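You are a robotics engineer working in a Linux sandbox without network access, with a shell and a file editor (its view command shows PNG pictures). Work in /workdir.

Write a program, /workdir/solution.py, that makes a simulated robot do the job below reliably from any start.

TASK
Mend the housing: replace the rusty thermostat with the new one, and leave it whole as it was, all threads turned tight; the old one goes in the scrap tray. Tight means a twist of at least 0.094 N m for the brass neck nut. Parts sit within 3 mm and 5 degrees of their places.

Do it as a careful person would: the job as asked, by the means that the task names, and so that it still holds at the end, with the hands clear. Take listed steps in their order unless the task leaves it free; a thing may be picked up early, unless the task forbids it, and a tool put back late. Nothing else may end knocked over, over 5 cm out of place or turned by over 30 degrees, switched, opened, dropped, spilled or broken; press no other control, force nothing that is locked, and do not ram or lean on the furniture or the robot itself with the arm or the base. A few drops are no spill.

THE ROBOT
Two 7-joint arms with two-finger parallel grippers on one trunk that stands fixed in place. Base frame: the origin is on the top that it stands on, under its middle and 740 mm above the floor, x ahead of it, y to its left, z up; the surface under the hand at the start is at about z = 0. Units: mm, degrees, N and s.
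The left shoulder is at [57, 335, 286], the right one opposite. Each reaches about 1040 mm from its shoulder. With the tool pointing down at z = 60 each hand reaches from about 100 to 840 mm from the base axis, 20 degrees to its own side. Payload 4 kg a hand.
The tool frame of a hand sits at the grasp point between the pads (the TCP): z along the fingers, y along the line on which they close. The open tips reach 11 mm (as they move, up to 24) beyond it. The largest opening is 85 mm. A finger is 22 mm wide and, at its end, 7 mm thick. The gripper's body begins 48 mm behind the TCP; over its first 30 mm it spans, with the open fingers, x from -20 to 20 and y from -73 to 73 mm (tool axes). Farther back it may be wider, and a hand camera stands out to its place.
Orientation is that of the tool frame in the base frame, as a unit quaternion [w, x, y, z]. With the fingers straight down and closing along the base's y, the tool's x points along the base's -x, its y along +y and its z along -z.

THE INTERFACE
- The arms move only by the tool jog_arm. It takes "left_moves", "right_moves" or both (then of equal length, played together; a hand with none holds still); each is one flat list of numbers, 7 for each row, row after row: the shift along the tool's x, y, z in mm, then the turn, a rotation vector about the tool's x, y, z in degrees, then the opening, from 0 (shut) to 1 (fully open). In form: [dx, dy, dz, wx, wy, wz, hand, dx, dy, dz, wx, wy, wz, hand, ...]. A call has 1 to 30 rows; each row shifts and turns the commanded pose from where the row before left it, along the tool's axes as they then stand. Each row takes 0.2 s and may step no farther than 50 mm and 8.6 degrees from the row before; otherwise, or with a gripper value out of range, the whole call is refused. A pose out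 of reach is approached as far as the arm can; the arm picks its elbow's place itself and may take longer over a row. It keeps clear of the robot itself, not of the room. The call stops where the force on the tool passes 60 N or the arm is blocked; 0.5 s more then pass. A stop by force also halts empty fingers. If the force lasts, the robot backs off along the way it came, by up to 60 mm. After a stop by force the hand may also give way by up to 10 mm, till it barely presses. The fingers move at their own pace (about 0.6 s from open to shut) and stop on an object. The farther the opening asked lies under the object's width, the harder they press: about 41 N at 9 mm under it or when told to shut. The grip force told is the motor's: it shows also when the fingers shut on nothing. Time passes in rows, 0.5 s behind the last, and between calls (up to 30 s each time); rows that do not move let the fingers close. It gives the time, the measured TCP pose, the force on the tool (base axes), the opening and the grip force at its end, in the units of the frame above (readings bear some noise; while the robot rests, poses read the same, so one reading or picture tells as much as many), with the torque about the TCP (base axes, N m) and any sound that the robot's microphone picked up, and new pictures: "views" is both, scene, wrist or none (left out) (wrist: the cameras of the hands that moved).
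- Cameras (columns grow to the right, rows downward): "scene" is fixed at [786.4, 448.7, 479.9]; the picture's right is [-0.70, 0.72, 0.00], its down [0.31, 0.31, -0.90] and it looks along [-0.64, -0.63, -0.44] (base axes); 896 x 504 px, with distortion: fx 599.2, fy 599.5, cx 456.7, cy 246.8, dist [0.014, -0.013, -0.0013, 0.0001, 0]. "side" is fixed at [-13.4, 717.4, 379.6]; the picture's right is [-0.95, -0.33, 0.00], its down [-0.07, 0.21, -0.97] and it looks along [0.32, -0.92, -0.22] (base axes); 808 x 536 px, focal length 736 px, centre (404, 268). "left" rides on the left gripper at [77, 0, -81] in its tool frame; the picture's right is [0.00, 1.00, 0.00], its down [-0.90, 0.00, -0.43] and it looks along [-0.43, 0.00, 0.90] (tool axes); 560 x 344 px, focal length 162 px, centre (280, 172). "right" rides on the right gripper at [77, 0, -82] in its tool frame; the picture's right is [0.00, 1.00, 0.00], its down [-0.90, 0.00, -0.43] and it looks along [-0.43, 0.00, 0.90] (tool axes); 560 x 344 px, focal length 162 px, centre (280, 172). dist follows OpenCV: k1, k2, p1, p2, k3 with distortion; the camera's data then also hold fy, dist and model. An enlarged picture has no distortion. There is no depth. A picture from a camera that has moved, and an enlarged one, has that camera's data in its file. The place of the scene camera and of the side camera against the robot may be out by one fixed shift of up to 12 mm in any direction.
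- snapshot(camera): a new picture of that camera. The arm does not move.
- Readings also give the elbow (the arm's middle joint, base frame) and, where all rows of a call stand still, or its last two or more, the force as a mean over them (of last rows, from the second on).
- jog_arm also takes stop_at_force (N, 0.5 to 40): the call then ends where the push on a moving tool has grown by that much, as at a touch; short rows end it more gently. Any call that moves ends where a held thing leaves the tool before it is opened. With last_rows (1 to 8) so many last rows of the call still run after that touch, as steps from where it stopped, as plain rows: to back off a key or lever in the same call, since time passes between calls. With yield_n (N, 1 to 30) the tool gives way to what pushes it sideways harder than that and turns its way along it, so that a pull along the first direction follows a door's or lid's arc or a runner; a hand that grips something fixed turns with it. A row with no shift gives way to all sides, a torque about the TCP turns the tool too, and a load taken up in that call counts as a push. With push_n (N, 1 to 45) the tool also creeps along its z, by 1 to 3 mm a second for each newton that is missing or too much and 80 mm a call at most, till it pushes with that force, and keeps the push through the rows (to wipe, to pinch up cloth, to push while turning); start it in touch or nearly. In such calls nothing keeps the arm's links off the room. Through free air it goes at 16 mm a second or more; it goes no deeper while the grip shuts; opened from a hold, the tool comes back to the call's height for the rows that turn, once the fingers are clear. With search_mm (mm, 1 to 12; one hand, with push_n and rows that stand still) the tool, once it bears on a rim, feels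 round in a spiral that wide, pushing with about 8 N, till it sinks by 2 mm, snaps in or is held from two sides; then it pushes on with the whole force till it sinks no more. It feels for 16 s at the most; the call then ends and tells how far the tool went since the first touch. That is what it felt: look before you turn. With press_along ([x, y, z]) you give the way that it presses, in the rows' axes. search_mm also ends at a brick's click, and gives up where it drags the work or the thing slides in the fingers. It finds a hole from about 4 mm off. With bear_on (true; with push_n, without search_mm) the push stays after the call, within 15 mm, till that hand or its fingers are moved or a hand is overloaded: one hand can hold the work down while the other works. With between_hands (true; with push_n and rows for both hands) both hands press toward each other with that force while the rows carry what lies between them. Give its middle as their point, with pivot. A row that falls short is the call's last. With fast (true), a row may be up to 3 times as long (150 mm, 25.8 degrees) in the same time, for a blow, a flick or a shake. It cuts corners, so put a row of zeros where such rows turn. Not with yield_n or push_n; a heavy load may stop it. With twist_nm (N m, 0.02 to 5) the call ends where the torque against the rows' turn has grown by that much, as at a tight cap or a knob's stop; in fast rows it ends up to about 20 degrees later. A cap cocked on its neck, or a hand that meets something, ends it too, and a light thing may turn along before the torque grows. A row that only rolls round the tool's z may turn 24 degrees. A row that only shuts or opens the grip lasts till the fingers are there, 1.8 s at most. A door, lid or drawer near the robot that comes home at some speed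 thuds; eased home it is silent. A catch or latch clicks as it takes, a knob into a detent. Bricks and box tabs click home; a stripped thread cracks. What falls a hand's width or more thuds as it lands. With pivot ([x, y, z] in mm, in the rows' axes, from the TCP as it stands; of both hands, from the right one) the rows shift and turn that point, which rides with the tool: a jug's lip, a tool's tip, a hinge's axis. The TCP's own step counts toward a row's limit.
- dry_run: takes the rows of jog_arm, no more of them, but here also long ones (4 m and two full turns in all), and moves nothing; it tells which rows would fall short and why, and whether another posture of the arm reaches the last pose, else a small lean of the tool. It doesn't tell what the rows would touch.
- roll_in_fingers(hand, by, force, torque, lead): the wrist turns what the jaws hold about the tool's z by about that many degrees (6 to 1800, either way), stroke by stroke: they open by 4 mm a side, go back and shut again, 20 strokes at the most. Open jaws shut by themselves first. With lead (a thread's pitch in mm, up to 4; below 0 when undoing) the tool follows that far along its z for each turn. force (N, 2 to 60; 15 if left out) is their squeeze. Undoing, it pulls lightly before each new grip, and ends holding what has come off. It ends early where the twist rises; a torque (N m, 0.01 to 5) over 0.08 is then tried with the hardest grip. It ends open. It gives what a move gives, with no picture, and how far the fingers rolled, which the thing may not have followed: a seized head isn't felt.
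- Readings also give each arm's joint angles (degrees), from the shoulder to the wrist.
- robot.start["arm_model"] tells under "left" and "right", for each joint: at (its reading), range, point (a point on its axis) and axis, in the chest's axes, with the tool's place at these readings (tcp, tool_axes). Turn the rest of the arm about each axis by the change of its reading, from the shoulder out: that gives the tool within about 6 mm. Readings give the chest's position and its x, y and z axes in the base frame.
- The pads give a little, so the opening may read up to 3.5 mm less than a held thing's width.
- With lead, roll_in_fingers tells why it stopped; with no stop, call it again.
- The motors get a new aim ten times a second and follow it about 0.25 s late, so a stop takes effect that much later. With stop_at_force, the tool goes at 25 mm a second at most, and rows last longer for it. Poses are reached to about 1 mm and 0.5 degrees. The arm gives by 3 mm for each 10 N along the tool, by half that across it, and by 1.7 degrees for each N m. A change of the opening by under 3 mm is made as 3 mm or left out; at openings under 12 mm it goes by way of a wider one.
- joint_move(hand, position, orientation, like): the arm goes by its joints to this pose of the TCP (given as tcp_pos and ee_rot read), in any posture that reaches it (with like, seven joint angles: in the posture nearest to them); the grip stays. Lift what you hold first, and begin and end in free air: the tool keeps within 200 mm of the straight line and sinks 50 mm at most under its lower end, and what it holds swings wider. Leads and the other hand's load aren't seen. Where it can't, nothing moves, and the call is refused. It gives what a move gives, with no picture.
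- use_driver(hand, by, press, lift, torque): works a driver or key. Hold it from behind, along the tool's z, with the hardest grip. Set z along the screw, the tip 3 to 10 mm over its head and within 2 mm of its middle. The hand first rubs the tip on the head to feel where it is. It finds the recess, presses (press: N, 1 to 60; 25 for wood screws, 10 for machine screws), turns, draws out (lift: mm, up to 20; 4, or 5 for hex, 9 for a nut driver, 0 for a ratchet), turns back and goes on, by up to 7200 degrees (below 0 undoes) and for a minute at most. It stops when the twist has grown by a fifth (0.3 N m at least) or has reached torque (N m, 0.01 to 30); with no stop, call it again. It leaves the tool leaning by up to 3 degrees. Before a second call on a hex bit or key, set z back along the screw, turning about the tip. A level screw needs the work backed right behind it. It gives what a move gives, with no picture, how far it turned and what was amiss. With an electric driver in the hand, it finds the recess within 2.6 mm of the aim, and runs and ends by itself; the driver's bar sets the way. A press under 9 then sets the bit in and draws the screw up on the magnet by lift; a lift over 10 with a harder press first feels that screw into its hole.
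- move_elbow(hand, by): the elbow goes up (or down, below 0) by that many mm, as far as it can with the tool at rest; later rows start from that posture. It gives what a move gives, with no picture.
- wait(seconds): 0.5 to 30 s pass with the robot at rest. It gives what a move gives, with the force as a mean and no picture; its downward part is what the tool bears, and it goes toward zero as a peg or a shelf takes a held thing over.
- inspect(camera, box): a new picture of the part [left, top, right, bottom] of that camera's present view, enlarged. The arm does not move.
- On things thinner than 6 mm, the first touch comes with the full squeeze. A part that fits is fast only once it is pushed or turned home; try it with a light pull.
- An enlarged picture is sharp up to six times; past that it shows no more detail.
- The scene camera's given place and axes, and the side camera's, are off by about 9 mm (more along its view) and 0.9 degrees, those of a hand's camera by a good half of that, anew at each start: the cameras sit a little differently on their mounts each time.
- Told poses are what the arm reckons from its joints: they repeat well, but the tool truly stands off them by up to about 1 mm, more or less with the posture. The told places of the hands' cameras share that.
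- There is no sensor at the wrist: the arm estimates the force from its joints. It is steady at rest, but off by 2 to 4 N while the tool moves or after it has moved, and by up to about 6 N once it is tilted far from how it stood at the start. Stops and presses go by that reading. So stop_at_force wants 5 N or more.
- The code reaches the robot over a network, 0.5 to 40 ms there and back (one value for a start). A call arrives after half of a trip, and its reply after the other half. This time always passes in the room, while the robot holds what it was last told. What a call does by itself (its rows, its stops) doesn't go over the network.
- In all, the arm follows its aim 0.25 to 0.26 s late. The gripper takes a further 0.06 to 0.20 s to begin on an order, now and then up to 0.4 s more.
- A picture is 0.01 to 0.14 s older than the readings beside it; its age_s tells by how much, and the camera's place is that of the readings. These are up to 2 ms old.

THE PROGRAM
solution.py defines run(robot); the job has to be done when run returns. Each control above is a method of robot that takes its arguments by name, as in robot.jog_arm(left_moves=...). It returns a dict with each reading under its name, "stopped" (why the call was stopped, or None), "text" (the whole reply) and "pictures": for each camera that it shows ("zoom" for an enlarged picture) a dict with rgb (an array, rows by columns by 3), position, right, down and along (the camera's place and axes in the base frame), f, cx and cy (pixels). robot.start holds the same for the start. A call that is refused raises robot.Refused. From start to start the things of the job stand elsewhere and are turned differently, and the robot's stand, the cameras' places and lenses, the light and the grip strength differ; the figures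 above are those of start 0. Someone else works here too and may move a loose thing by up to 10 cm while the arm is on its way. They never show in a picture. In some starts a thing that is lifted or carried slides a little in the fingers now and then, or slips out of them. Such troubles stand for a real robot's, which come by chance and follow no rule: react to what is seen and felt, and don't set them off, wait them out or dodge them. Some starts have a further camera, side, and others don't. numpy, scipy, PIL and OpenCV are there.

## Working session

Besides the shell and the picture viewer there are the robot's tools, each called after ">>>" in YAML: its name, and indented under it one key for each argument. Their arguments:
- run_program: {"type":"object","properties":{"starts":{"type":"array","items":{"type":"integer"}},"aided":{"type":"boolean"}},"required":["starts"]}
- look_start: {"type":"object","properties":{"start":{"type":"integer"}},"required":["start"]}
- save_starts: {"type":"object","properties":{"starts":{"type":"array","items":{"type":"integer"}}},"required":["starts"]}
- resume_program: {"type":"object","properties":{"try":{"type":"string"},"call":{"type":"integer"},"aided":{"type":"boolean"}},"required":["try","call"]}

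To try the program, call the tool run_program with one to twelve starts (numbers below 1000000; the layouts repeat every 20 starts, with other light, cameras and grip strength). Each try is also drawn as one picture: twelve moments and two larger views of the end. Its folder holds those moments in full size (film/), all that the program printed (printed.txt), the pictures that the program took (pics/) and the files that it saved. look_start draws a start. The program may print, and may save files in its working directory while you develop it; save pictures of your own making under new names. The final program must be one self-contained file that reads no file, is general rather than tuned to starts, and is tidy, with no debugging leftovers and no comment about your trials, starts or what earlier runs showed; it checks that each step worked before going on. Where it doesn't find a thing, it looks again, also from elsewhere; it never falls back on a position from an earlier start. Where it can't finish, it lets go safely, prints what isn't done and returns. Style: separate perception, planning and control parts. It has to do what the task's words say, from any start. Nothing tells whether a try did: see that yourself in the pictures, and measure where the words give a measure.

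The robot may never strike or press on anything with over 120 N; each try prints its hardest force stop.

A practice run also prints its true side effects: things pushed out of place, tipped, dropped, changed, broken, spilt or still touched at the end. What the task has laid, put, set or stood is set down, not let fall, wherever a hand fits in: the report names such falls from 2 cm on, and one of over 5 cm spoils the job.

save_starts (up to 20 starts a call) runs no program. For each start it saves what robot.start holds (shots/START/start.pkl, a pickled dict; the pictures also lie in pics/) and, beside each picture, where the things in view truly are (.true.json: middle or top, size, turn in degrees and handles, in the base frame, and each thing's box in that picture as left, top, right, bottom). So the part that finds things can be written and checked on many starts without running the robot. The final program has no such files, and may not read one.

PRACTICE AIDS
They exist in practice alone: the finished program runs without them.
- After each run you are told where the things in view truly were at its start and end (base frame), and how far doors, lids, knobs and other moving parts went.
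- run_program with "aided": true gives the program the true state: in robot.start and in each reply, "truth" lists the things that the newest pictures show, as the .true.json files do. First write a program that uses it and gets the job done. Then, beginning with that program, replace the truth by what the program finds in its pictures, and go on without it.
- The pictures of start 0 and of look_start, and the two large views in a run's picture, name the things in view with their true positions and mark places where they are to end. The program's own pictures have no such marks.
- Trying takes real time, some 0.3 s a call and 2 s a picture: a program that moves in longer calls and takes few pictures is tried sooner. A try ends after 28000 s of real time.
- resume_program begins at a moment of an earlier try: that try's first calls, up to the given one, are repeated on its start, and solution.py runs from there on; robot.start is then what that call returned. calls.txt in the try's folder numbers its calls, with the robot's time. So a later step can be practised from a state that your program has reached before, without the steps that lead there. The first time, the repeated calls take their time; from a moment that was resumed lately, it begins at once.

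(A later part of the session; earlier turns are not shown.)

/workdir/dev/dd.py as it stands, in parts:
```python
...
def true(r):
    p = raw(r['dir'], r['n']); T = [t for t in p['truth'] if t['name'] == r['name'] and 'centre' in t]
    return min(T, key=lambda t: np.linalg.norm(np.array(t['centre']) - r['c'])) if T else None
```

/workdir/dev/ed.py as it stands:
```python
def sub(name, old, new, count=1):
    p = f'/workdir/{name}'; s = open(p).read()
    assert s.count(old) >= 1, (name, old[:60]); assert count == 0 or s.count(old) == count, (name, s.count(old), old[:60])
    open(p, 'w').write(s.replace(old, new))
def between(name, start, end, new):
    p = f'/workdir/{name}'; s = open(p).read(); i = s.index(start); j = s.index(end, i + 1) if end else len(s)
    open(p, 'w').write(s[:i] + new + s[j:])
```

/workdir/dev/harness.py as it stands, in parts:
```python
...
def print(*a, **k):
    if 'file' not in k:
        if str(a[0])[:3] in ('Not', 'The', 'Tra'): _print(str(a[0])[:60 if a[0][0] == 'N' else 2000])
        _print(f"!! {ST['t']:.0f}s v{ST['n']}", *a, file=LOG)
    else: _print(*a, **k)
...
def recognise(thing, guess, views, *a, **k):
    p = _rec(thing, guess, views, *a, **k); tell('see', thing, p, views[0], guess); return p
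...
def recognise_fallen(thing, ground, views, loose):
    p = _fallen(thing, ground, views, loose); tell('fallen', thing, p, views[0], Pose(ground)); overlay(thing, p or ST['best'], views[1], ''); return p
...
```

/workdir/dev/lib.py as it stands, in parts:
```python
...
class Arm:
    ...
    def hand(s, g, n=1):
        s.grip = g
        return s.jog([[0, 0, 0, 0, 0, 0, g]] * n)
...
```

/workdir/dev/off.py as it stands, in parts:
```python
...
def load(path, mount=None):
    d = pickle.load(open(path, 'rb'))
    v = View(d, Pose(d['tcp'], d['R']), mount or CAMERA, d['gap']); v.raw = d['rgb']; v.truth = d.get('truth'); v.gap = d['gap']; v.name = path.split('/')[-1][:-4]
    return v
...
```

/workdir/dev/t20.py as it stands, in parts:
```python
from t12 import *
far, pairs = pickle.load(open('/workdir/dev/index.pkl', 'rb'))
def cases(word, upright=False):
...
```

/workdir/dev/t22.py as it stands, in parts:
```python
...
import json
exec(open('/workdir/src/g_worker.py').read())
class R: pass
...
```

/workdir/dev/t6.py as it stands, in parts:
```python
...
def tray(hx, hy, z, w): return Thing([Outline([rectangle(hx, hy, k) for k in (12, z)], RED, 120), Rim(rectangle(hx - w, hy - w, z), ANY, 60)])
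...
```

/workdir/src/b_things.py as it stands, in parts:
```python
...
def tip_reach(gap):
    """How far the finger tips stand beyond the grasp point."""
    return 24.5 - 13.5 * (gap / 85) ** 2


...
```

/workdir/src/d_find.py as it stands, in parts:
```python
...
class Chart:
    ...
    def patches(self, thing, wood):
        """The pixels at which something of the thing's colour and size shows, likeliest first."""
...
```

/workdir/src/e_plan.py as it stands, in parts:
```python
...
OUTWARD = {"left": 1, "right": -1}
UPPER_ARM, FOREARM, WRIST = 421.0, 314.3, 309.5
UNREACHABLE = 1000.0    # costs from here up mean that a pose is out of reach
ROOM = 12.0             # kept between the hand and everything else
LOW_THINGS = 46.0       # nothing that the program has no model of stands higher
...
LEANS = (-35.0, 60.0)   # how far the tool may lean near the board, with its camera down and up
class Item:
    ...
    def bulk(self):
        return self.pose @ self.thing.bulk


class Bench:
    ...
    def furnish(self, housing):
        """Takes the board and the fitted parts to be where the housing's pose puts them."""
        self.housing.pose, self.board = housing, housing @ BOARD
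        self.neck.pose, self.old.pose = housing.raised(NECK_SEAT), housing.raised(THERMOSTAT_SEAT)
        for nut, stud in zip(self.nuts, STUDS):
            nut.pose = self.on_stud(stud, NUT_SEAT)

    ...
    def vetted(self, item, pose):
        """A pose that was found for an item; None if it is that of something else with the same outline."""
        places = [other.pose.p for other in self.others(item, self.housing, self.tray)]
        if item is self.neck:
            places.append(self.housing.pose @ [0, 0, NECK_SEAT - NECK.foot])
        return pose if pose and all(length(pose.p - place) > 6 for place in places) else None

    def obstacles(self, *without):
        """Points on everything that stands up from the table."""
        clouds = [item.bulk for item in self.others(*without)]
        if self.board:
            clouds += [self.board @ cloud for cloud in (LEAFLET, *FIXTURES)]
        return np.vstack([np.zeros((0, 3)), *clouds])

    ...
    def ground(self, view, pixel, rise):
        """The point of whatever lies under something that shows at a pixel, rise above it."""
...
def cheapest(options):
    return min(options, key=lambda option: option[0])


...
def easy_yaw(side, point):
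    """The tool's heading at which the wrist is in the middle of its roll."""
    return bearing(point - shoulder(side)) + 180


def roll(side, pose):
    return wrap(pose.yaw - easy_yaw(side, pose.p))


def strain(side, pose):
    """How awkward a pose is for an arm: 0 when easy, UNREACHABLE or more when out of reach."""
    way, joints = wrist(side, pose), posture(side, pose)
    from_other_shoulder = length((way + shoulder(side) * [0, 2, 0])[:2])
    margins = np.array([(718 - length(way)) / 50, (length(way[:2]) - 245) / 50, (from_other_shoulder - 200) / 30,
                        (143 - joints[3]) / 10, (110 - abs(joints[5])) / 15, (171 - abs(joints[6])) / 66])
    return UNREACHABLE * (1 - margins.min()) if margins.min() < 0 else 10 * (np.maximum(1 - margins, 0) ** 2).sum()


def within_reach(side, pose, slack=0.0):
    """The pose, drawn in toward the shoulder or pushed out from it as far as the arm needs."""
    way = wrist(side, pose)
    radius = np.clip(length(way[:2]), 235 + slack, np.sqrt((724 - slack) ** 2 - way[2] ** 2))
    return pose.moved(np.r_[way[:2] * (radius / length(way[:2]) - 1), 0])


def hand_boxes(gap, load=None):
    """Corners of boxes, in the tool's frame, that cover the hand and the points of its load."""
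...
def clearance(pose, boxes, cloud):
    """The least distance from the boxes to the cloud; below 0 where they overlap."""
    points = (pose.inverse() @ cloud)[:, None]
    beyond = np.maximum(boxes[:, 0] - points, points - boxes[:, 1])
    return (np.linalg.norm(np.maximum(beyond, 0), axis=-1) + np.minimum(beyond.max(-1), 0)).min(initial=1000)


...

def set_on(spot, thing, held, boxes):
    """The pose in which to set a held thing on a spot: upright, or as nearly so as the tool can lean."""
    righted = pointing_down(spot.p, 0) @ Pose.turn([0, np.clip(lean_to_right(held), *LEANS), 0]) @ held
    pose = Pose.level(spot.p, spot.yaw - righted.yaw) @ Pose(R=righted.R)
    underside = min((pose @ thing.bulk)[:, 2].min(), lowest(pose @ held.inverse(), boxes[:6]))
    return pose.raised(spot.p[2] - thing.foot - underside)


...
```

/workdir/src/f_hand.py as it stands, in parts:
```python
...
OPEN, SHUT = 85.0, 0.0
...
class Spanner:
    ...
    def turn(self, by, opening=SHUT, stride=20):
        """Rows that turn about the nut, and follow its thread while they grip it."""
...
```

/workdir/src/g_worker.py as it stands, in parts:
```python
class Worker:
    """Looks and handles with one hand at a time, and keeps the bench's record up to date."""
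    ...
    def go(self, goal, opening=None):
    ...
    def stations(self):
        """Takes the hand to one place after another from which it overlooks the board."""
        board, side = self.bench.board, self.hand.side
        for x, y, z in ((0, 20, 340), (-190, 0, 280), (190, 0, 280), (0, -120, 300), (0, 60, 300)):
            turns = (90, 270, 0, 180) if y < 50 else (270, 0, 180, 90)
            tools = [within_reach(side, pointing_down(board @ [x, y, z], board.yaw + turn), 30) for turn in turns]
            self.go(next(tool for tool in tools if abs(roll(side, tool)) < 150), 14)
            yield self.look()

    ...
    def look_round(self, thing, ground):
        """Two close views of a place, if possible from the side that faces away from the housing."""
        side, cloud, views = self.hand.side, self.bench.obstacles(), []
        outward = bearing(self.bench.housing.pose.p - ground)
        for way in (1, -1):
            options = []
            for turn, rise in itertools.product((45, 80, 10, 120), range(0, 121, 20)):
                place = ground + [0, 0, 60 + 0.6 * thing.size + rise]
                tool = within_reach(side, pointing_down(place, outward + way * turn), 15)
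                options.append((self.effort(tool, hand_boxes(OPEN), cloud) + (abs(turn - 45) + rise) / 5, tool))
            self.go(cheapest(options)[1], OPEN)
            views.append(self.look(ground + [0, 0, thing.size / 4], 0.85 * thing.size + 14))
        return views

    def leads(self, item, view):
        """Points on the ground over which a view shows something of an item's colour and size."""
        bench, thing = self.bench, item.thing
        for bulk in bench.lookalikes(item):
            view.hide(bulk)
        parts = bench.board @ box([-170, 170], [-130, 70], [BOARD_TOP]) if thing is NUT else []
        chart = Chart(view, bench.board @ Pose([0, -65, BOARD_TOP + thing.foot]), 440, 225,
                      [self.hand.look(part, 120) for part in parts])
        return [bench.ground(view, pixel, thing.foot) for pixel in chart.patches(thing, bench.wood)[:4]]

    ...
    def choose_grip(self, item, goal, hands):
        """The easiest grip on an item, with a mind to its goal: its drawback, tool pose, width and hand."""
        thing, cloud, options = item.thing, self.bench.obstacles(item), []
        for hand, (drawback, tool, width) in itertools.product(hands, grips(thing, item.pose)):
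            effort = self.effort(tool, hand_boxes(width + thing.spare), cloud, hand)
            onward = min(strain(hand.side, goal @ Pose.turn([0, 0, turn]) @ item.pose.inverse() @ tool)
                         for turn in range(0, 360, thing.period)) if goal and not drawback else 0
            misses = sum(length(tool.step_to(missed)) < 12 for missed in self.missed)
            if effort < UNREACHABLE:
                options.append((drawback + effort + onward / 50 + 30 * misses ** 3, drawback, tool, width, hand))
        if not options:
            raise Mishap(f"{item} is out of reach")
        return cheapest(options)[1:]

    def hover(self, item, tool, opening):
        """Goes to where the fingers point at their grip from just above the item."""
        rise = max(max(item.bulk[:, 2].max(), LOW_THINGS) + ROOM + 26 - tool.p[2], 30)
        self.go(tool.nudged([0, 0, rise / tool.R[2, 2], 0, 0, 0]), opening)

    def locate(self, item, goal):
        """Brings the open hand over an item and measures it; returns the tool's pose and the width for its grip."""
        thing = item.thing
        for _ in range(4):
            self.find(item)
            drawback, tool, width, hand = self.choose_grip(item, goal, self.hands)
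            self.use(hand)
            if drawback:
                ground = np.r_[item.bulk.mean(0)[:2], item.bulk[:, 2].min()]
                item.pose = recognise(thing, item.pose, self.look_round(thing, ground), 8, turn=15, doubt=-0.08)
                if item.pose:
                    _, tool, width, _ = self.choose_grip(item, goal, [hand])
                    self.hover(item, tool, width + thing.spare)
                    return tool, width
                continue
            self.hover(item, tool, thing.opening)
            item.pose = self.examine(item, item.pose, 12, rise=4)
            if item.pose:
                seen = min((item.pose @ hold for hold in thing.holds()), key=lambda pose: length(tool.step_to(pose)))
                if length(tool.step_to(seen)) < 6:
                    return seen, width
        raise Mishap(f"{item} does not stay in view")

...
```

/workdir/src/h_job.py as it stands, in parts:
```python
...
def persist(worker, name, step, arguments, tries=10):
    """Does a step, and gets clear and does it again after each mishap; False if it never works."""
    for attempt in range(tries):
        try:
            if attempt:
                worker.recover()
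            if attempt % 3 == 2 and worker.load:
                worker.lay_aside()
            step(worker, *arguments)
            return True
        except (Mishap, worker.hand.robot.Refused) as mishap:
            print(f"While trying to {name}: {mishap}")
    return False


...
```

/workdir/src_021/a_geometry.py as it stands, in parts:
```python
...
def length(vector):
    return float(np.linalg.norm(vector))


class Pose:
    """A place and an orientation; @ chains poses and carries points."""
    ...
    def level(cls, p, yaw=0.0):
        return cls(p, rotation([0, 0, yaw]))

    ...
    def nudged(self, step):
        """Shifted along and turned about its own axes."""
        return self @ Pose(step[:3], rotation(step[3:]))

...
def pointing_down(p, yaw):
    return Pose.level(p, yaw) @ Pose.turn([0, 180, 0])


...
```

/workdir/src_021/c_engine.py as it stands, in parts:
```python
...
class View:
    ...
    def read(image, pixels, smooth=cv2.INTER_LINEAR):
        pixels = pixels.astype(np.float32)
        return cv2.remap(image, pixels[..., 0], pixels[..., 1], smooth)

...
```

```bash
cd /workdir && cat dev/ls.sh; cat dev/sum.sh; ls runs/023_start419 | head -5; grep -n "While\|INJECT\|inject" runs/023_start419/log.txt | head -20; cat dev/harness.py
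```

```text
#!/bin/bash
# ls.sh run from_pattern lines : short log
grep -v "stop: stopped in row.*force on the tool changed\|comes_away False\|joints\|held step\|creep short 0.0\| jaws .*force 0\." /workdir/runs/$1/log.txt | grep -v "see .* NONE q0\.[0-3]" | sed 's/truetilt/tt/; s/  */ /g; s/ off \[[^]]*\]//; s/ d\[[^]]*\]//; s/\(\.[0-9]\)\([] ]\)/\2/g; s/brass neck //; s/outlet //; s/thermostat/th/; s/^\[\([0-9]*\)s c[0-9]*\]/\1/' | grep -A${3:-60} -m1 -- "$2" | cut -c1-${4:-130}
#!/bin/bash
# sum.sh RUN : mishap summary
for d in /workdir/runs/$1_start*; do echo -n "${d##*start}: "; grep "^!!" $d/log.txt | grep -v ": slip$\| end$" | sed 's/^!! //; s/While trying to [^:]*: //; s/INJECT the /+/; s/ gap.*//; s/ H \[ */[/; s/\.\( \|\]\)/\1/g; s/  */ /g; s/thermostat/th/; s/the //g; s/ mm above its seat//; s/ v[0-9]*//; s/hand met something on its way to/MET/; s/nut does not follow fingers/nofollow/; s/N m, //' | cut -c1-70 | tr '\n' ';'; echo; done
calls.txt
film
film.png
log.txt
o002.jpg
53:!! 174s v18 INJECT the first nut H [ 92.  -2. 107.] gap 0.0
54:!! 174s v18 While trying to take the first nut off: slip
181:!! 462s v63 INJECT the new thermostat H [-15. 123.  55.] gap 0.0
183:!! 462s v63 While trying to fit the new thermostat: the new thermostat has left the fingers
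215:!! 502s v74 INJECT the outlet neck H [ 85.  -9. 107.] gap 0.0
216:!! 502s v74 While trying to fit the outlet neck: slip
238:!! 551s v85 While trying to fit the outlet neck: the hand met something on its way to the outlet neck
260:!! 598s v98 While trying to fit the outlet neck: the left hand did not get where it was sent
268:!! 603s v104 While trying to fit the outlet neck: the left hand did not get where it was sent
276:!! 608s v110 While trying to fit the outlet neck: the left hand did not get where it was sent
284:!! 613s v116 While trying to fit the outlet neck: the left hand did not get where it was sent
292:!! 617s v122 While trying to fit the outlet neck: the left hand did not get where it was sent
300:!! 622s v128 While trying to fit the outlet neck: the left hand did not get where it was sent
308:!! 627s v134 While trying to fit the outlet neck: the left hand did not get where it was sent
316:!! 632s v140 While trying to fit the outlet neck: the left hand did not get where it was sent
# ---- dev harness
import pickle, traceback
np.set_printoptions(precision=1, suppress=True, linewidth=220)
LOG = open('log.txt', 'w', buffering=1); ST = dict(t=0, n=0, calls=0, truth=None, q=0)
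def say(*a): print(f"[{ST['t']:.0f}s c{ST['calls']}]", *a, file=LOG)
_print = print
def print(*a, **k):
    if 'file' not in k:
        if str(a[0])[:3] in ('Not', 'The', 'Tra'): _print(str(a[0])[:60 if a[0][0] == 'N' else 2000])
        _print(f"!! {ST['t']:.0f}s v{ST['n']}", *a, file=LOG)
    else: _print(*a, **k)
class Spy:
    def __init__(s, r): s.r = r; s.start = r.start; s.Refused = r.Refused
    def __getattr__(s, name):
        f = getattr(s.r, name)
        def g(**k):
            r = f(**k); ST['calls'] += 1; ST['t'] = r.get('t', ST['t']); ST['last'] = r
            if r.get('pictures'): ST['truth'] = r.get('truth'); ST['pic'] = r['pictures']
            snd = [l for l in r['text'].split('\n') if 'sound' in l or 'heard' in l or 'reach' in l or 'short' in l]
            if snd and name != 'move_elbow': say('NOTE', snd)
            if r.get('stopped'): say('  stop:', r['stopped'][:110])
            if name in ('joint_move', 'move_elbow'): say('  joints', r[k['hand'] + '_joint angles'], r[k['hand'] + '_tcp_pos'])
            return r
        return g
_look = Hand.look
def look(self, point=None, radius=0.):
    v = _look(self, point, radius); ST['n'] += 1; v.n = ST['n']; v.truth = ST['truth']
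    pic = list(ST['pic'].values())[0]; v.raw = pic['rgb']
    pickle.dump(dict(jpg=cv2.imencode('.png', pic['rgb'])[1], f=pic['f'], cx=pic['cx'], cy=pic['cy'], tcp=self.pose.p, R=self.pose.R, gap=self.gap, mount=(self.mount.p, self.mount.R), truth=v.truth), open(f'v{v.n:03d}.pkl', 'wb'))
    return v
Hand.look = look
NAMES = {id(HOUSING): 'water housing', id(TRAY): 'scrap tray', id(NUT): 'brass neck nut', id(NECK): 'outlet neck', id(NEW_THERMOSTAT): 'new thermostat', id(OLD_THERMOSTAT): 'rusty thermostat', id(FINGERS): 'fingers'}
CENTRE = {'water housing': [0, 0, 48.5], 'scrap tray': [0, 0, 14], 'outlet neck': [0, .5, 31.5]}
def overlay(thing, pose, view, text):
    im = view.raw[..., ::-1].copy(); t = Trace(thing, pose, view); near = max(.35, 1 / t.scale); f, w = t.seek(near)
    for u, vis, a, b in zip(t.pixels, t.visible, f, w):
        if np.abs(u).max() < 1e4 and vis: cv2.circle(im, tuple(np.round(u * 16).astype(int)), 16, (0, 255, 0) if b > .5 and abs(a) < near * t.scale else (0, 0, 255), -1, cv2.LINE_AA, 4)
    cv2.putText(im, text, (5, 40), 0, 0.55, (0, 255, 255), 1, cv2.LINE_AA); cv2.imwrite(f'o{view.n:03d}.jpg', im)
def tell(tag, thing, pose, view, guess):
    name = NAMES[id(thing)]; p = pose or ST['best']; q = support(thing, p, [view]); err = ''
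    c = p @ CENTRE.get(name, [0, 0, 0]); T = [t for t in view.truth or [] if t['name'] == name and 'centre' in t]
    if T:
        t = min(T, key=lambda t: length(c - t['centre'])); err = f"err {c - t['centre']} {wrap(p.yaw - t['yaw'], 0, thing.period):.1f} truetilt {t['tilt']}"
    say(f'  v{view.n} {tag} {name} {"ok" if pose else "NONE"} q{q:.2f} {p.p} yaw {p.yaw:.1f} tilt {p.tilt:.1f} d{p.p - guess.p} {err}')
    overlay(thing, p, view, f'{name} q{q:.2f} {"" if pose else "NONE"}')
_match = match
def match(thing, guesses, shifts, grain, views, *a, **k):
    r = _match(thing, guesses, shifts, grain, views, *a, **k); ST['best'] = r[0]
    if thing is FINGERS: say(f'  v{views[0].n} fingers q{r[1]:.2f}', views[0].tool.step_to(r[0])); overlay(thing, r[0], views[0], '')
    return r
_rec, _held, _stud, _cal = recognise, recognise_held, recognise_on_stud, calibrate
def recognise(thing, guess, views, *a, **k):
    p = _rec(thing, guess, views, *a, **k); tell('see', thing, p, views[0], guess); return p
def recognise_held(thing, held, view):
    h = _held(thing, held, view); tell('held', thing, h and view.tool @ h, view, view.tool @ held); say('     held step', h and held.step_to(h), h and h.p); return h
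def recognise_on_stud(seat, view):
    p = _stud(seat, view); tell('stud', NUT, p, view, seat); return p
def calibrate(s, f=None):
    r = _cal(s, f); say('  calib', CAMERA.step_to(r[0]).round(2), r[1].p, round(r[1].yaw, 2), 'errors', [round(e, 2) for e in r[2].tolist()], 'fingers', bool(f)); return r
_fallen = recognise_fallen
def recognise_fallen(thing, ground, views, loose):
    p = _fallen(thing, ground, views, loose); tell('fallen', thing, p, views[0], Pose(ground)); overlay(thing, p or ST['best'], views[1], ''); return p
def traced(cls, name, after):
    f = getattr(cls, name)
    def g(self, *a, **k):
        r = f(self, *a, **k); say(name, after(self, r, a)); return r
    setattr(cls, name, g)
def hs(h): return f'{h.side[0]} {h.pose.p} yaw {h.pose.yaw:.1f} lean {180 - h.pose.tilt:.0f} off {h.pose.p - h.aim.p} gap {h.gap} j {np.round(h.joints).astype(int)}'
traced(Hand, 'creep', lambda h, r, a: f'short {r:.1f} {hs(h)}')
traced(Hand, 'feel_for_hole', lambda h, r, a: hs(h))
traced(Hand, 'jaws', lambda h, r, a: f"{a[0]:.0f} gap {h.gap} force {ST['last'][h.side + '_finger_force']}")
traced(Spanner, 'holding_twist', lambda h, r, a: f'{r:.2f}')
traced(Worker, 'go', lambda w, r, a: hs(w.hand))
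traced(Worker, 'choose_grip', lambda w, r, a: f'{r[3].side} drawback {r[0]:.0f} {r[1].p} yaw {r[1].yaw:.0f} lean {180 - r[1].tilt:.0f} width {r[2]}')
traced(Worker, 'leads', lambda w, r, a: np.round(r).astype(int).tolist())
traced(Worker, 'lower', lambda w, r, a: f'high {r:.1f}')
traced(Spanner, 'comes_away', lambda s, r, a: f'{r} {s.hand.pose.p}')
traced(Spanner, 'strokes', lambda s, r, a: f'{a} {hs(s.hand)}')
traced(Spanner, 'turn_home', lambda s, r, a: f'{hs(s.hand)} at {s.yaw - s.middle:.0f} z {s.place[2]:.2f}')
_persist = persist
def persist(worker, name, *a, **k):
    say('=====', name); return _persist(worker, name, *a, **k)
_run = run
def run(robot):
    try: _run(Spy(robot))
    except Exception: print(traceback.format_exc())
    print('end')
```

```bash
cd /workdir && sed -n 216,262p runs/023_start419/log.txt | cut -c1-210; cat dev/inject.py
```

```text
!! 502s v74 While trying to fit the outlet neck: slip
[506s c247] creep short 0.0 l [514.2 -41.  200.6] yaw 90.0 lean 0 off [0.2 0.1 0.8] gap 12.0 j [36 42 -7 64  5 74 48]
[506s c248] leads [[578, -23, 12], [60, 218, 0], [45, 48, 0], [389, -83, 23]]
[506s c249]   v76 see outlet neck NONE q0.37 [439.6 -28.   73.9] yaw 151.2 tilt 3.0 d[10.6  4.6 -1. ] err [-158.2    4.2   76.4] 51.2 truetilt 121
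[506s c250]   v77 see outlet neck NONE q0.30 [462.5  -5.8  94.7] yaw 54.9 tilt 0.7 d[33.5 26.7 -0.2] err [-134.    26.9   97.2] -45.1 truetilt 121
[506s c251]   v78 see outlet neck NONE q0.32 [566.5   3.8  23.1] yaw 62.4 tilt 3.1 d[-11.2  26.9   1.1] err [-31.3  35.1  25.5] -37.6 truetilt 121
[506s c252]   v79 see outlet neck NONE q0.32 [ 86.7 258.    9.5] yaw -12.4 tilt 1.6 d[26.3 40.3 -0.5] err [-509.1  291.4   12. ] -112.4 truetilt 121
[506s c253]   v80 see outlet neck NONE q0.28 [76.   8.9  9.3] yaw 31.0 tilt 2.1 d[ 31.  -39.1  -0.7] err [-520.3   40.2   11.8] -69.0 truetilt 121
[506s c254]   v81 see outlet neck NONE q0.35 [425.1 -43.1  33.3] yaw 119.7 tilt 1.1 d[36.2 40.4  0.3] err [-170.9  -10.9   35.8] 19.7 truetilt 121
[517s c256]   joints [39.7, 50.8, 13.2, 56.4, -10.8, 73.7, -76.6] [577.7, -23.5, 151.8]
[517s c256] go l [577.7 -23.5 151.8] yaw -131.6 lean 0 off [ 0.1 -0.4 -0.4] gap 85.1 j [ 40  51  13  56 -11  74 -77]
[521s c258] go l [578.  -22.8 151.4] yaw 138.6 lean 0 off [ 0.2  0.2 -0.6] gap 85.1 j [32 51 -5 56  4 73  5]
[521s c259]   v82 fallen outlet neck ok q0.71 [568.1 -28.1  44.6] yaw -52.6 tilt 122.0 d[-9.6 -5.1 32.6] err [-1.   1.4 -0.7] -152.6 truetilt 121
[521s c259] choose_grip left drawback 91 [585.3 -29.9  49.8] yaw 174 lean 15 width 48.3
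[538s c260] go l [582.6 -27.6 151.8] yaw -133.0 lean 0 off [-0.4 -0.1  0.3] gap 85.1 j [ 40  52  14  54 -11  75 -75]
[541s c262] go l [583.5 -27.7 150.8] yaw 136.9 lean 0 off [ 0.1 -0.2 -0.3] gap 85.1 j [32 52 -6 54  5 74  6]
[541s c263]   v84 see outlet neck ok q0.64 [567.9 -28.3  44.3] yaw -51.5 tilt 122.0 d[-0.2 -0.2 -0.3] err [-1.2  1.2 -1. ] -151.5 truetilt 121
[541s c263] choose_grip left drawback 91 [585.1 -30.   49.5] yaw 174 lean 15 width 48.3
[548s c265]   joints [30.4, 79.7, -31.1, 1.2, 24.0, 112.5, -27.1] [602.7, -31.7, 118.9]
[548s c265] go l [602.7 -31.7 118.9] yaw 174.1 lean 15 off [-0.6  0.1 -0.2] gap 67.2 j [ 30  80 -31   1  24 112 -27]
[551s c267]   stop: stopped in row 10 (left hand): the force on the tool changed by as much as was asked; the commanded pose now l
[551s c267] creep short 36.8 l [593.8 -31.8  85.2] yaw 174.1 lean 15 off [-0.6 -0.9  0.1] gap 67.2 j [ 27  74 -26  21  17  99 -31]
!! 551s v85 While trying to fit the outlet neck: the hand met something on its way to the outlet neck
[554s c268] creep short 0.0 l [581.7 -22.5 147.2] yaw 174.3 lean 15 off [0.2 0.7 2.1] gap 67.2 j [ 26  68 -26  25  16 102 -32]
[554s c268] choose_grip left drawback 102 [581.4 -29.7  50. ] yaw 174 lean 0 width 48.3
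[557s c269] go l [582.3 -27.8 150.7] yaw -133.1 lean 0 off [-0.4 -0.2 -0.1] gap 85.1 j [ 28  53 -15  53  13  75 -88]
[562s c272]   joints [27.8, 53.3, -17.0, 53.2, 14.4, 75.2, 0.9] [582.9, -28.4, 149.9]
[562s c272] go l [582.9 -28.4 149.9] yaw 137.1 lean 0 off [-0.  -0.6 -0.4] gap 85.1 j [ 28  53 -17  53  14  75   1]
[562s c273]   v86 see outlet neck NONE q0.41 [567.3 -36.1  42.3] yaw -105.2 tilt 118.9 d[-0.6 -7.7 -2. ] err [-1.1  0.4 -1.5] 174.8 truetilt 122
[562s c274] leads [[530, -29, 12]]
[562s c275]   v89 see outlet neck NONE q0.38 [462.1 -61.6  73.8] yaw -157.0 tilt 1.2 d[ 33.1 -29.1  -1.1] err [-133.6  -22.7   76.3] 123.0 truetilt 122
[562s c276]   v90 see outlet neck NONE q0.59 [469.3 -57.5  94.3] yaw 25.9 tilt 1.8 d[ 40.3 -25.   -0.6] err [-127.8  -17.3   96.8] -54.1 truetilt 122
[562s c277]   v91 see outlet neck NONE q0.34 [503.1   2.6  21.5] yaw 154.0 tilt 2.3 d[-26.7  31.5  -0.5] err [-92.   42.6  24. ] 74.0 truetilt 122
[569s c278] go l [530.  -29.5 151.7] yaw -133.2 lean 0 off [ 0.1 -0.4 -0.4] gap 85.1 j [ 38  46   2  66  -2  68 -83]
[574s c280] go l [529.9 -28.4 152.5] yaw 136.9 lean 0 off [0.1 0.3 0. ] gap 85.1 j [ 29  47 -17  67  13  68  -3]
[574s c281]   v92 fallen outlet neck NONE q0.29 [520.3 -17.   47.5] yaw 51.1 tilt 120.5 d[-9.5 11.9 35.5] err [-100.6   11.7    2.8] -28.9 truetilt 122
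[591s c283]   joints [27.6, 20.8, -12.5, 75.2, 4.2, 84.4, 50.4] [430.0, 60.4, 340.4]
[591s c283] go l [430.   60.4 340.4] yaw 89.8 lean 0 off [ 0.  -0.1  0.2] gap 14.0 j [ 28  21 -12  75   4  84  50]
[591s c284] leads [[-23, 6, 0], [572, -37, 12]]
[591s c285]   v95 see outlet neck ok q0.63 [428.6 -32.3  67.7] yaw -0.4 tilt 2.1 d[-0.4  0.2 -7.2] err [-166.9    7.1   70.2] -80.4 truetilt 122
[591s c286]   v96 see outlet neck NONE q0.40 [427.9 -33.7  94.2] yaw 179.8 tilt 2.2 d[-1.1 -1.2 -0.7] err [-167.2    6.6   96.7] 99.8 truetilt 122
[591s c287]   v97 see outlet neck NONE q0.35 [-58.9  10.6  11.8] yaw -152.4 tilt 1.2 d[-35.5   5.    1.8] err [-654.5   49.5   14.2] 127.6 truetilt 122
[591s c288]   v98 see outlet neck NONE q0.38 [576.4 -33.5  22.7] yaw -91.4 tilt 2.4 d[4.7 3.6 0.7] err [-20.3   6.9  25.2] -171.4 truetilt 122
[598s c289] NOTE ["left hand out of reach, approached as far as the arm can: row 15 (row 15: the arm would meet the robot's body; short by 20.0 mm and 2.0 degrees)"]
!! 598s v98 While trying to fit the outlet neck: the left hand did not get where it was sent
[598s c290] leads [[-9, 23, 0], [338, -88, 12], [617, 113, 16]]
[598s c291]   v100 see outlet neck NONE q0.16 [461.5  10.4  75.3] yaw -89.0 tilt 0.6 d[32.5 42.9  0.4] err [-134.1   50.1   77.8] -169.0 truetilt 122
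# ---- injected slips (practice only)
INJ = dict(w=None, rng=None, armed=0., step=0, total=0)
_init = Worker.__init__
def init(self, robot):
    _init(self, robot); INJ['w'] = self
    INJ['rng'] = np.random.default_rng(int(abs(sum(robot.start['left_tcp_pos'])) * 10) + int(robot.start['pictures']['left']['rgb'].mean() * 100))
Worker.__init__ = init
_play = Hand.play
def play(self, rows, **o):
    w, rng, p = INJ['w'], INJ['rng'], INJ['armed']; INJ['armed'] = 0
    if w.load and INJ['step'] < 1 and len(rows) > 3 and rng.random() < p:
        k = int(rng.integers(1, len(rows) - 1)); INJ['step'] += 1; wide = min(self.gap + 7, OPEN)
        rows = rows[:k] + [(q, wide) for q, _ in rows[k:k + 2]]
        _play(self, rows); _play(self, [(self.aim, wide)] * 2 + [(self.aim, SHUT)]); _play(self, [(self.aim, SHUT)])
        print('INJECT', w.load, 'H', np.round(w.bench.housing.pose.inverse() @ (self.pose @ w.held.p)), 'gap', self.gap)
        self.stopped = 'slip; x'; self.aim = self.pose; return False
    return _play(self, rows, **o)
Hand.play = play
def arm(name, p):
    f = getattr(Worker, name)
    def g(self, *a, **k):
        INJ['armed'] = p
        try: return f(self, *a, **k)
        finally: INJ['armed'] = 0
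    setattr(Worker, name, g)
arm('go', .55); arm('take_up', .15)
_persist2 = persist
def persist(worker, name, *a, **k):
    INJ['step'] = 0; return _persist2(worker, name, *a, **k)
```

```bash
cd /workdir && cp -r src src_023 && cat dev/ed.py && cat > /tmp/e1.py <<'EOF'
import sys; sys.path.insert(0,'/workdir/dev')
from ed import *
import os; os.chdir('/workdir')
P, W, J = 'e_plan', 'g_worker', 'h_job'
sub(P, '''    margins = np.array([(718 - length(way)) / 50, (length(way[:2]) - 245) / 50, (from_other_shoulder - 200) / 30,
                        (143 - joints[3]) / 10, (110 - abs(joints[5])) / 15, (171 - abs(joints[6])) / 66])''',
'''    margins = np.array([(718 - length(way)) / 50, (length(way[:2]) - 245) / 50,
                        (from_other_shoulder - 200) / 30, (pose.p[0] - TRUNK) / 20,
                        (143 - joints[3]) / 10, (110 - abs(joints[5])) / 15, (171 - abs(joints[6])) / 66])''')
sub(P, '''UNREACHABLE = 1000.0 ''', '''TRUNK = 105.0           # the hand stays this far ahead of the trunk's middle
UNREACHABLE = 1000.0 ''')
sub(P, '''def within_reach(side''', '''def in_range(point):
    """Whether either hand can work at a point."""
    return any(strain(side, pointing_down(point, easy_yaw(side, point))) < UNREACHABLE for side in OUTWARD)


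def within_reach(side''')
sub(P, '''def set_on(spot''', '''def hovering(item, tool):
    """The pose in which the fingers point at a grip from just above the item."""
    rise = max(max(item.bulk[:, 2].max(), LOW_THINGS) + ROOM + 26 - tool.p[2], 30)
    return tool.nudged([0, 0, rise / tool.R[2, 2], 0, 0, 0])


def set_on(spot''')
between(W, '    def hover(self', '    def locate(self', '')
sub(W, 'self.hover(item, tool, width + thing.spare)', 'self.go(hovering(item, tool), width + thing.spare)')
sub(W, 'self.hover(item, tool, thing.opening)', 'self.go(hovering(item, tool), thing.opening)')
sub(W, '''            if effort < UNREACHABLE:
                options''', '''            if max(effort, strain(hand.side, hovering(item, tool))) < UNREACHABLE:
                options''')
sub(W, '''            self.go(cheapest(options)[1], OPEN)
''', '''            cost, tool = cheapest(options)
            if cost < UNREACHABLE:
                self.go(tool, OPEN)
''')
sub(W, '''        return [bench.ground(view, pixel, thing.foot) for pixel in chart.patches(thing, bench.wood)[:4]]''',
'''        grounds = [bench.ground(view, pixel, thing.foot) for pixel in chart.patches(thing, bench.wood)]
        return list(filter(in_range, grounds))[:4]''')
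sub(W, '''                item.pose = recognise(thing, item.pose, self.look_round(thing, ground), 8, turn=15, doubt=-0.08)
''', '''                views = self.look_round(thing, ground)
                item.pose = self.bench.vetted(item, recognise(thing, item.pose, views, 8, turn=15, doubt=-0.08)
                                              or recognise_fallen(thing, ground, views, thing.size / 5 + 5))
''')
sub(W, '''self.go(next(tool for tool in tools if abs(roll(side, tool)) < 150), 14)''', '''self.go(min(tools, key=lambda tool: abs(roll(side, tool)) > 150), 14)''')
EOF
python /tmp/e1.py && diff -r src src_023 | head -5; sed -n 1,200p runs/023_start412/log.txt | grep -n "choose_grip\|creep short\|While" | sed -n 8,50p | cut -c1-170
```

```text
def sub(name, old, new, count=1):
    p = f'/workdir/{name}'; s = open(p).read()
    assert s.count(old) >= 1, (name, old[:60]); assert count == 0 or s.count(old) == count, (name, s.count(old), old[:60])
    open(p, 'w').write(s.replace(old, new))
def between(name, start, end, new):
    p = f'/workdir/{name}'; s = open(p).read(); i = s.index(start); j = s.index(end, i + 1) if end else len(s)
    open(p, 'w').write(s[:i] + new + s[j:])
71:[193s c90] creep short 13.7 l [ 213.8 -130.1   37.6] yaw 89.8 lean 0 off [-0.7  0.7  0. ] gap 13.0 j [ 83  44  19  99 -21  41  36]
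80:[203s c99] creep short 0.0 l [217.1  75.1 100.8] yaw 119.7 lean 0 off [-0.1  0.  -0.3] gap 24.1 j [ 82  21  30 131 -19  32  23]
96:[324s c131] creep short 0.0 l [216.7  74.9 127.9] yaw 144.5 lean 0 off [-0.5 -0.1  0.2] gap 13.0 j [ 91  18  41 129 -19  38  -1]
101:!! 329s v33 While trying to take the second nut off: slip
102:[333s c137] creep short 0.0 l [314.1  64.  228. ] yaw 149.0 lean 0 off [-0.   0.2  1. ] gap 11.9 j [ 82  16  46 108 -13  62   0]
113:[346s c152] choose_grip left drawback 108 [299.8  62.2  39.5] yaw -0 lean 30 width 14
118:[355s c157] choose_grip left drawback 108 [299.3  61.9  38.9] yaw -1 lean 30 width 14
122:[369s c162] creep short 4.8 l [301.5  61.7  43.1] yaw -0.6 lean 30 off [-0.2 -0.2  0.1] gap 25.2 j [ 24  48 -16  99  -6  58 148]
123:!! 369s v47 While trying to take the second nut off: the hand met something on its way to the second nut
124:[372s c163] creep short 0.0 l [301.4  62.  103. ] yaw -0.6 lean 30 off [-0.3  0.1 -0. ] gap 25.2 j [ 22  42 -18  98  -6  66 146]
125:[372s c163] choose_grip left drawback 133 [299.3  61.9  38.9] yaw 179 lean 30 width 14
130:[387s c169] choose_grip left drawback 133 [299.3  61.9  38.9] yaw 179 lean 30 width 14
133:[394s c172] creep short 4.5 l [301.2  61.3  43.1] yaw 179.3 lean 30 off [-0.4 -0.6  0.2] gap 24.8 j [ 31  47  -4 100 -15  60 -23]
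134:!! 394s v49 While trying to take the second nut off: the hand met something on its way to the second nut
135:[396s c173] creep short 0.0 l [301.8  61.6 102.9] yaw 179.3 lean 30 off [ 0.2 -0.3  0. ] gap 24.8 j [ 31  40  -4  98 -15  67 -26]
136:[396s c173] choose_grip left drawback 108 [299.3  61.9  38.9] yaw -1 lean 30 width 14
141:[405s c178] choose_grip left drawback 108 [299.4  61.8  38.7] yaw -1 lean 30 width 14
145:[420s c183] creep short 4.8 l [301.4  61.4  43.1] yaw -0.6 lean 30 off [-0.4 -0.4  0.2] gap 25.6 j [ 25  48 -14  99  -8  58 149]
146:!! 420s v51 While trying to take the second nut off: the hand met something on its way to the second nut
147:[422s c184] creep short 0.0 l [302.1  61.8 103.2] yaw -0.6 lean 30 off [0.3 0.  0.3] gap 25.6 j [ 24  42 -16  98  -8  66 147]
148:[422s c184] choose_grip left drawback 133 [299.4  61.8  38.7] yaw 179 lean 30 width 14
153:[438s c190] choose_grip left drawback 133 [299.5  62.2  39.3] yaw 180 lean 30 width 14
157:[445s c194] creep short 4.2 l [301.6  61.7  42.9] yaw 179.4 lean 30 off [ 0.  -0.5 -0. ] gap 25.6 j [ 23  49 -18 100  -5  58 -33]
158:!! 445s v53 While trying to take the second nut off: the hand met something on its way to the second nut
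159:[448s c195] creep short 0.0 l [301.2  62.  103.2] yaw 179.4 lean 30 off [-0.4 -0.2  0.3] gap 25.6 j [ 22  42 -18  98  -6  66 -34]
160:[448s c195] choose_grip left drawback 117 [294.   67.9  39.3] yaw 90 lean 30 width 14
164:[456s c199] choose_grip left drawback 117 [293.7  67.8  38.8] yaw 89 lean 30 width 14
168:[466s c203] creep short 13.3 l [294.2  75.2  49.8] yaw 89.3 lean 30 off [ 0.4  0.7 -0.4] gap 24.8 j [ -6  43 -40 141  15  -9  53]
169:!! 466s v55 While trying to take the second nut off: the hand met something on its way to the second nut
170:[469s c204] creep short 0.0 l [293.4  74.2 110.4] yaw 89.3 lean 30 off [-0.4 -0.3  0.1] gap 24.8 j [-18  34 -55 138  13   5  50]
172:[478s c206] choose_grip left drawback 89 [293.3  62.2  38.5] yaw -1 lean 15 width 14
178:[491s c213] choose_grip left drawback 89 [293.7  62.5  39.1] yaw -1 lean 15 width 14
182:[506s c218] creep short 7.4 l [295.9  62.   46.2] yaw -0.6 lean 15 off [ 0.2 -0.5 -0.1] gap 25.2 j [ 29  39 -16 112   0  41 138]
183:!! 506s v57 While trying to take the second nut off: the hand met something on its way to the second nut
184:[508s c219] creep short 0.0 l [295.3  62.2 105.8] yaw -0.5 lean 15 off [-0.4 -0.3 -0.5] gap 25.2 j [ 28  32 -18 109  -1  51 138]
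185:[508s c219] choose_grip left drawback 117 [294.1  68.1  39.3] yaw 89 lean 30 width 14
190:[522s c225] choose_grip left drawback 117 [293.8  67.8  38.8] yaw 90 lean 30 width 14
194:[537s c229] creep short 12.7 l [293.9  73.8  50. ] yaw 89.5 lean 30 off [-0.  -0.4  0.2] gap 24.8 j [ -4  42 -38 141  20 -10  48]
195:!! 537s v59 While trying to take the second nut off: the hand met something on its way to the second nut
196:[540s c230] creep short 0.0 l [293.8  73.8 109.9] yaw 89.6 lean 30 off [-0.1 -0.4  0.1] gap 24.8 j [-17  34 -55 138  18   5  44]
198:[549s c232] choose_grip right drawback 117 [293.8  67.8  38.8] yaw -90 lean 30 width 14Traceback (most recent call last):
  File "/tmp/e1.py", line 5, in <module>
    sub(P, '''    margins = np.array([(718 - length(way)) / 50, (length(way[:2]) - 245) / 50, (from_other_shoulder - 200) / 30,
    ~~~^^^^^^^^^^^^^^^^^^^^^^^^^^^^^^^^^^^^^^^^^^^^^^^^^^^^^^^^^^^^^^^^^^^^^^^^^^^^^^^^^^^^^^^^^^^^^^^^^^^^^^^^^^^^^^^^^^^^^^^^
                            (143 - joints[3]) / 10, (110 - abs(joints[5])) / 15, (171 - abs(joints[6])) / 66])''',
                            ^^^^^^^^^^^^^^^^^^^^^^^^^^^^^^^^^^^^^^^^^^^^^^^^^^^^^^^^^^^^^^^^^^^^^^^^^^^^^^^^^^^^^^
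    '''    margins = np.array([(718 - length(way)) / 50, (length(way[:2]) - 245) / 50,
    ^^^^^^^^^^^^^^^^^^^^^^^^^^^^^^^^^^^^^^^^^^^^^^^^^^^^^^^^^^^^^^^^^^^^^^^^^^^^^^^^^^
                            (from_other_shoulder - 200) / 30, (pose.p[0] - TRUNK) / 20,
                            ^^^^^^^^^^^^^^^^^^^^^^^^^^^^^^^^^^^^^^^^^^^^^^^^^^^^^^^^^^^
                            (143 - joints[3]) / 10, (110 - abs(joints[5])) / 15, (171 - abs(joints[6])) / 66])''')
                            ^^^^^^^^^^^^^^^^^^^^^^^^^^^^^^^^^^^^^^^^^^^^^^^^^^^^^^^^^^^^^^^^^^^^^^^^^^^^^^^^^^^^^^
  File "/workdir/dev/ed.py", line 2, in sub
    p = f'/workdir/{name}'; s = open(p).read()
                                ~~~~^^^
FileNotFoundError: [Errno 2] No such file or directory: '/workdir/e_plan'
```

```bash
cd /workdir && sed -i "s#^P, W, J = .*#P, W, J = 'src/e_plan.py', 'src/g_worker.py', 'src/h_job.py'#" /tmp/e1.py && cat >> /tmp/e1.py <<'EOF'
between(P, '        aside = max(11 - room, 0)', '    return ways', '''        drawback = 40 + abs(righting - np.clip(righting, *LEANS)) + 70 * abs(held.R[1, 2]) + abs(lean) / 4
        for aside in [max(11 - room, 0) * np.sign(righting or lean)] if lean or abs(righting) > 10 else [-8.5, 0, 8.5]:
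            corner = (11 - aside * np.sign(lean)) * abs(np.sin(np.radians(lean)))
            depth = min((room - corner) / np.cos(np.radians(lean)), 6)
            if depth > 2.5:
                ways.append((drawback + abs(aside) / 4, tool.nudged([aside, 0, depth - tip_reach(width), 0, 0, 0]), width))
''')
sub(P, 'length(step[:3]) < 9 and', 'length(step[:3]) < 7.5 and')
EOF
python /tmp/e1.py && grep -h "held step" runs/02[13]_start*/log.txt runs/019_start*/log.txt | python -c "
import sys,re,numpy as np
for l in sys.stdin:
    m=re.findall(r'\[([^\]]*)\]',l)
    if len(m)>=3:
        v=np.array(m[1].split(),float)
        if np.linalg.norm(v[:3])>2.5: print(v, m[2])
" | head -40
```

```text
[ 0.1  2.4 -1.3 -4.5  0.1  0.2] -13.6   0.2  25.3
[-0.   0.1 -3.9  0.5  0.   0.3] -0.   0.1 39.1
[ 0.1 -4.1 -0.6 -8.1 -0.  -1.3]  4.  -0.1 33.7
[-0.4  2.5 -5.1 -3.2  0.2  0.1]  2.2  0.2 39.1
[ 0.1  0.3 -3.6  1.8 -0.  -0. ] -0.6  0.  36.6
```

```bash
cd /workdir/dev && cat t22.py && python t22.py | tail -25
```

```text
from t12 import *
import json
exec(open('/workdir/src/g_worker.py').read())
class R: pass
for s in range(20):
    r = R(); r.start = pickle.load(open(f'/workdir/shots/{s}/start.pkl', 'rb')); r.start.setdefault('stopped', None)
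    T = {}
    for f in glob.glob(f'/workdir/shots/{s}/**/*.true.json', recursive=True):
        j = json.load(open(f)); j = j if isinstance(j, list) else j.get('things', j)
        for t in j:
            if 'centre' in t: T[t['name']] = t
    w = Worker(r); b = w.bench; H = T['water housing']; b.furnish(Pose.level([*H['centre'][:2], 0], H['yaw']))
    b.tray.pose = b.board @ Pose([205, 50, 12]); N = T.get('new thermostat')
    if N: b.new.pose = Pose.level(N['centre'], N['yaw'])
    b.nuts[0].pose = b.board @ Pose([150, -75, 18.5]); b.nuts[1].pose = b.board @ Pose([-150, -75, 18.5]); out = []
    for it in (b.neck, b.old, b.new):
        if it.pose:
            d, tool, width, hand = w.choose_grip(it, None, w.hands); bx = hand_boxes(width + it.thing.spare)
            out.append(f'{it.name[:3]} {hand.side[0]} d{d:.0f} room {clearance(tool, bx, b.obstacles(it)):.0f} str {strain(hand.side, tool):.0f}')
        if it is not b.new: it.pose = b.tray.pose.raised(27) if it is b.old else b.board @ Pose([-200, -75, 22])
    print(s, *out, sep=' | ')
0 | out l d0 room 9 str 0 | rus l d0 room 7 str 0 | new l d0 room 33 str 0
1 | out l d0 room 9 str 0 | rus l d0 room 7 str 0 | new l d0 room 15 str 0
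2 | out l d0 room 9 str 1 | rus l d0 room 7 str 1 | new l d0 room 43 str 0
3 | out l d0 room 9 str 0 | rus l d0 room 7 str 0 | new l d0 room 16 str 0
4 | out l d0 room 9 str 0 | rus l d0 room 7 str 0 | new l d0 room 15 str 1
5 | out l d0 room 9 str 0 | rus l d0 room 7 str 0 | new l d0 room 55 str 0
6 | out l d0 room 9 str 1 | rus l d0 room 7 str 1 | new l d0 room 6 str 2
7 | out l d0 room 9 str 0 | rus l d0 room 7 str 0 | new l d0 room 30 str 0
8 | out l d0 room 9 str 0 | rus l d0 room 7 str 0 | new l d0 room 24 str 0
9 | out l d0 room 9 str 0 | rus l d0 room 7 str 0 | new l d0 room 16 str 0
10 | out l d0 room 9 str 0 | rus l d0 room 7 str 0 | new l d0 room 58 str 0
11 | out l d0 room 9 str 0 | rus l d0 room 7 str 0 | new l d0 room 19 str 0
12 | out l d0 room 9 str 0 | rus l d0 room 7 str 0 | new l d0 room 15 str 7
13 | out l d0 room 9 str 0 | rus l d0 room 7 str 0 | new l d0 room 51 str 1
14 | out l d0 room 9 str 0 | rus l d0 room 7 str 0 | new l d0 room 45 str 0
15 | out l d0 room 9 str 0 | rus l d0 room 7 str 0 | new l d0 room 16 str 7
16 | out l d0 room 9 str 1 | rus l d0 room 7 str 1 | new l d0 room 10 str 0
17 | out l d0 room 9 str 0 | rus l d0 room 7 str 0 | new l d0 room 7 str 4
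18 | out l d0 room 9 str 0 | rus l d0 room 7 str 0 | new l d0 room 22 str 0
19 | out l d0 room 9 str 0 | rus l d0 room 7 str 0 | new l d0 room 38 str 0
```

```bash
cd /workdir/dev && cat > t23.py <<'EOF'
from t12 import *
import json
exec(open('/workdir/src/g_worker.py').read())
class R: pass
for s in (12, 0):
    r = R(); r.start = pickle.load(open(f'/workdir/shots/{s}/start.pkl', 'rb')); r.start.setdefault('stopped', None)
    T = {}
    for f in glob.glob(f'/workdir/shots/{s}/**/*.true.json', recursive=True):
        j = json.load(open(f)); j = j if isinstance(j, list) else j.get('things', j)
        for t in j:
            if 'centre' in t: T[t['name']] = t
    w = Worker(r); b = w.bench; H = T['water housing']; b.furnish(Pose.level([*H['centre'][:2], 0], H['yaw']))
    b.tray.pose = b.board @ Pose([205, 50, 12]); N = T.get('new thermostat')
    if N: b.new.pose = Pose.level(N['centre'], N['yaw'])
    b.nuts[0].pose = b.board @ Pose([150, -75, 18.5]); it = b.nuts[1]
    for xy in ((-42, 77), (107, 10), (-107, 10), (20, -77)):
      out = []
      for tilt, yaw in ((0, 0), (0, 30), (90, 0), (90, 30), (90, 60), (90, 90)):
        it.pose = b.housing.pose @ Pose.level([*xy, 18.5], yaw) @ Pose.turn([0, tilt, 0])
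        d, tool, width, hand = w.choose_grip(it, None, w.hands); bx = hand_boxes(width + it.thing.spare)
        out.append(f'{tilt}/{yaw} d{d:.0f} ln{180 - tool.tilt:.0f} r{clearance(tool, bx, b.obstacles(it)):.1f}')
      print(s, xy, *out, sep=' | ')
EOF
python t23.py
```

```text
12 | (-42, 77) | 0/0 d49 ln30 r-2.6 | 0/30 d42 ln0 r-2.0 | 90/0 d119 ln30 r-2.6 | 90/30 d112 ln0 r-2.9 | 90/60 d71 ln0 r-4.1 | 90/90 d96 ln0 r-3.7
12 | (107, 10) | 0/0 d42 ln0 r-1.9 | 0/30 d42 ln0 r1.5 | 90/0 d71 ln0 r-1.0 | 90/30 d71 ln0 r-4.7 | 90/60 d112 ln0 r-2.3 | 90/90 d112 ln0 r1.5
12 | (-107, 10) | 0/0 d42 ln0 r-3.4 | 0/30 d42 ln0 r1.5 | 90/0 d119 ln30 r-5.8 | 90/30 d119 ln30 r-5.4 | 90/60 d112 ln0 r-3.7 | 90/90 d112 ln0 r1.5
12 | (20, -77) | 0/0 d42 ln0 r1.5 | 0/30 d42 ln0 r-1.7 | 90/0 d112 ln0 r1.5 | 90/30 d112 ln0 r-2.5 | 90/60 d109 ln30 r-5.7 | 90/90 d109 ln30 r-2.6
0 | (-42, 77) | 0/0 d49 ln30 r-2.6 | 0/30 d42 ln0 r-2.0 | 90/0 d119 ln30 r-2.6 | 90/30 d112 ln0 r-2.9 | 90/60 d71 ln0 r-4.1 | 90/90 d96 ln0 r-3.7
0 | (107, 10) | 0/0 d42 ln0 r-1.9 | 0/30 d42 ln0 r1.5 | 90/0 d71 ln0 r-1.0 | 90/30 d71 ln0 r-4.7 | 90/60 d112 ln0 r-2.3 | 90/90 d112 ln0 r1.5
0 | (-107, 10) | 0/0 d42 ln0 r-3.4 | 0/30 d42 ln0 r1.5 | 90/0 d119 ln30 r-5.8 | 90/30 d119 ln30 r-5.4 | 90/60 d112 ln0 r-3.7 | 90/90 d112 ln0 r1.5
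0 | (20, -77) | 0/0 d42 ln0 r1.5 | 0/30 d42 ln0 r-1.7 | 90/0 d112 ln0 r1.5 | 90/30 d112 ln0 r-2.5 | 90/60 d109 ln30 r-5.7 | 90/90 d109 ln30 r-2.6
```

```bash
cd /workdir && python - <<'EOF'
import sys; sys.path.insert(0,'/workdir/dev')
from ed import *
sub('src/h_job.py', 'except (Mishap, worker.hand.robot.Refused) as mishap', 'except (Mishap, ValueError, worker.hand.robot.Refused) as mishap')
EOF
cat dev/build.py; python dev/build.py; awk 'length>120{print FILENAME": "FNR": "length}' src/*; python -m pyflakes solution.py 2>&1 | head; python - <<'EOF'
import re,collections
s=open('/workdir/solution.py').read()
names=set(re.findall(r'def (\w+)',s))|set(re.findall(r'^([A-Z_]+)\b',s,re.M))|set(re.findall(r'self\.(\w+)',s))
print([n for n in names if len(re.findall(r'\b'+n+r'\b',s))<2])
EOF
```

```text
import glob, sys
src = '\n\n'.join(open(f).read().strip('\n') + '\n' for f in sorted(glob.glob('/workdir/src/[a-z]_*.py')))
for extra in sys.argv[1:]: src += '\n\n' + open(f'/workdir/dev/{extra}.py').read()
compile(src, 'solution.py', 'exec'); open('/workdir/solution.py', 'w').write(src); print(len(src.split('\n')), 'lines')
1697 lines
src/b_things.py: 167: 121
src/e_plan.py: 270: 123
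python3.13: No module named pyflakes
['__matmul__', '__str__']
```

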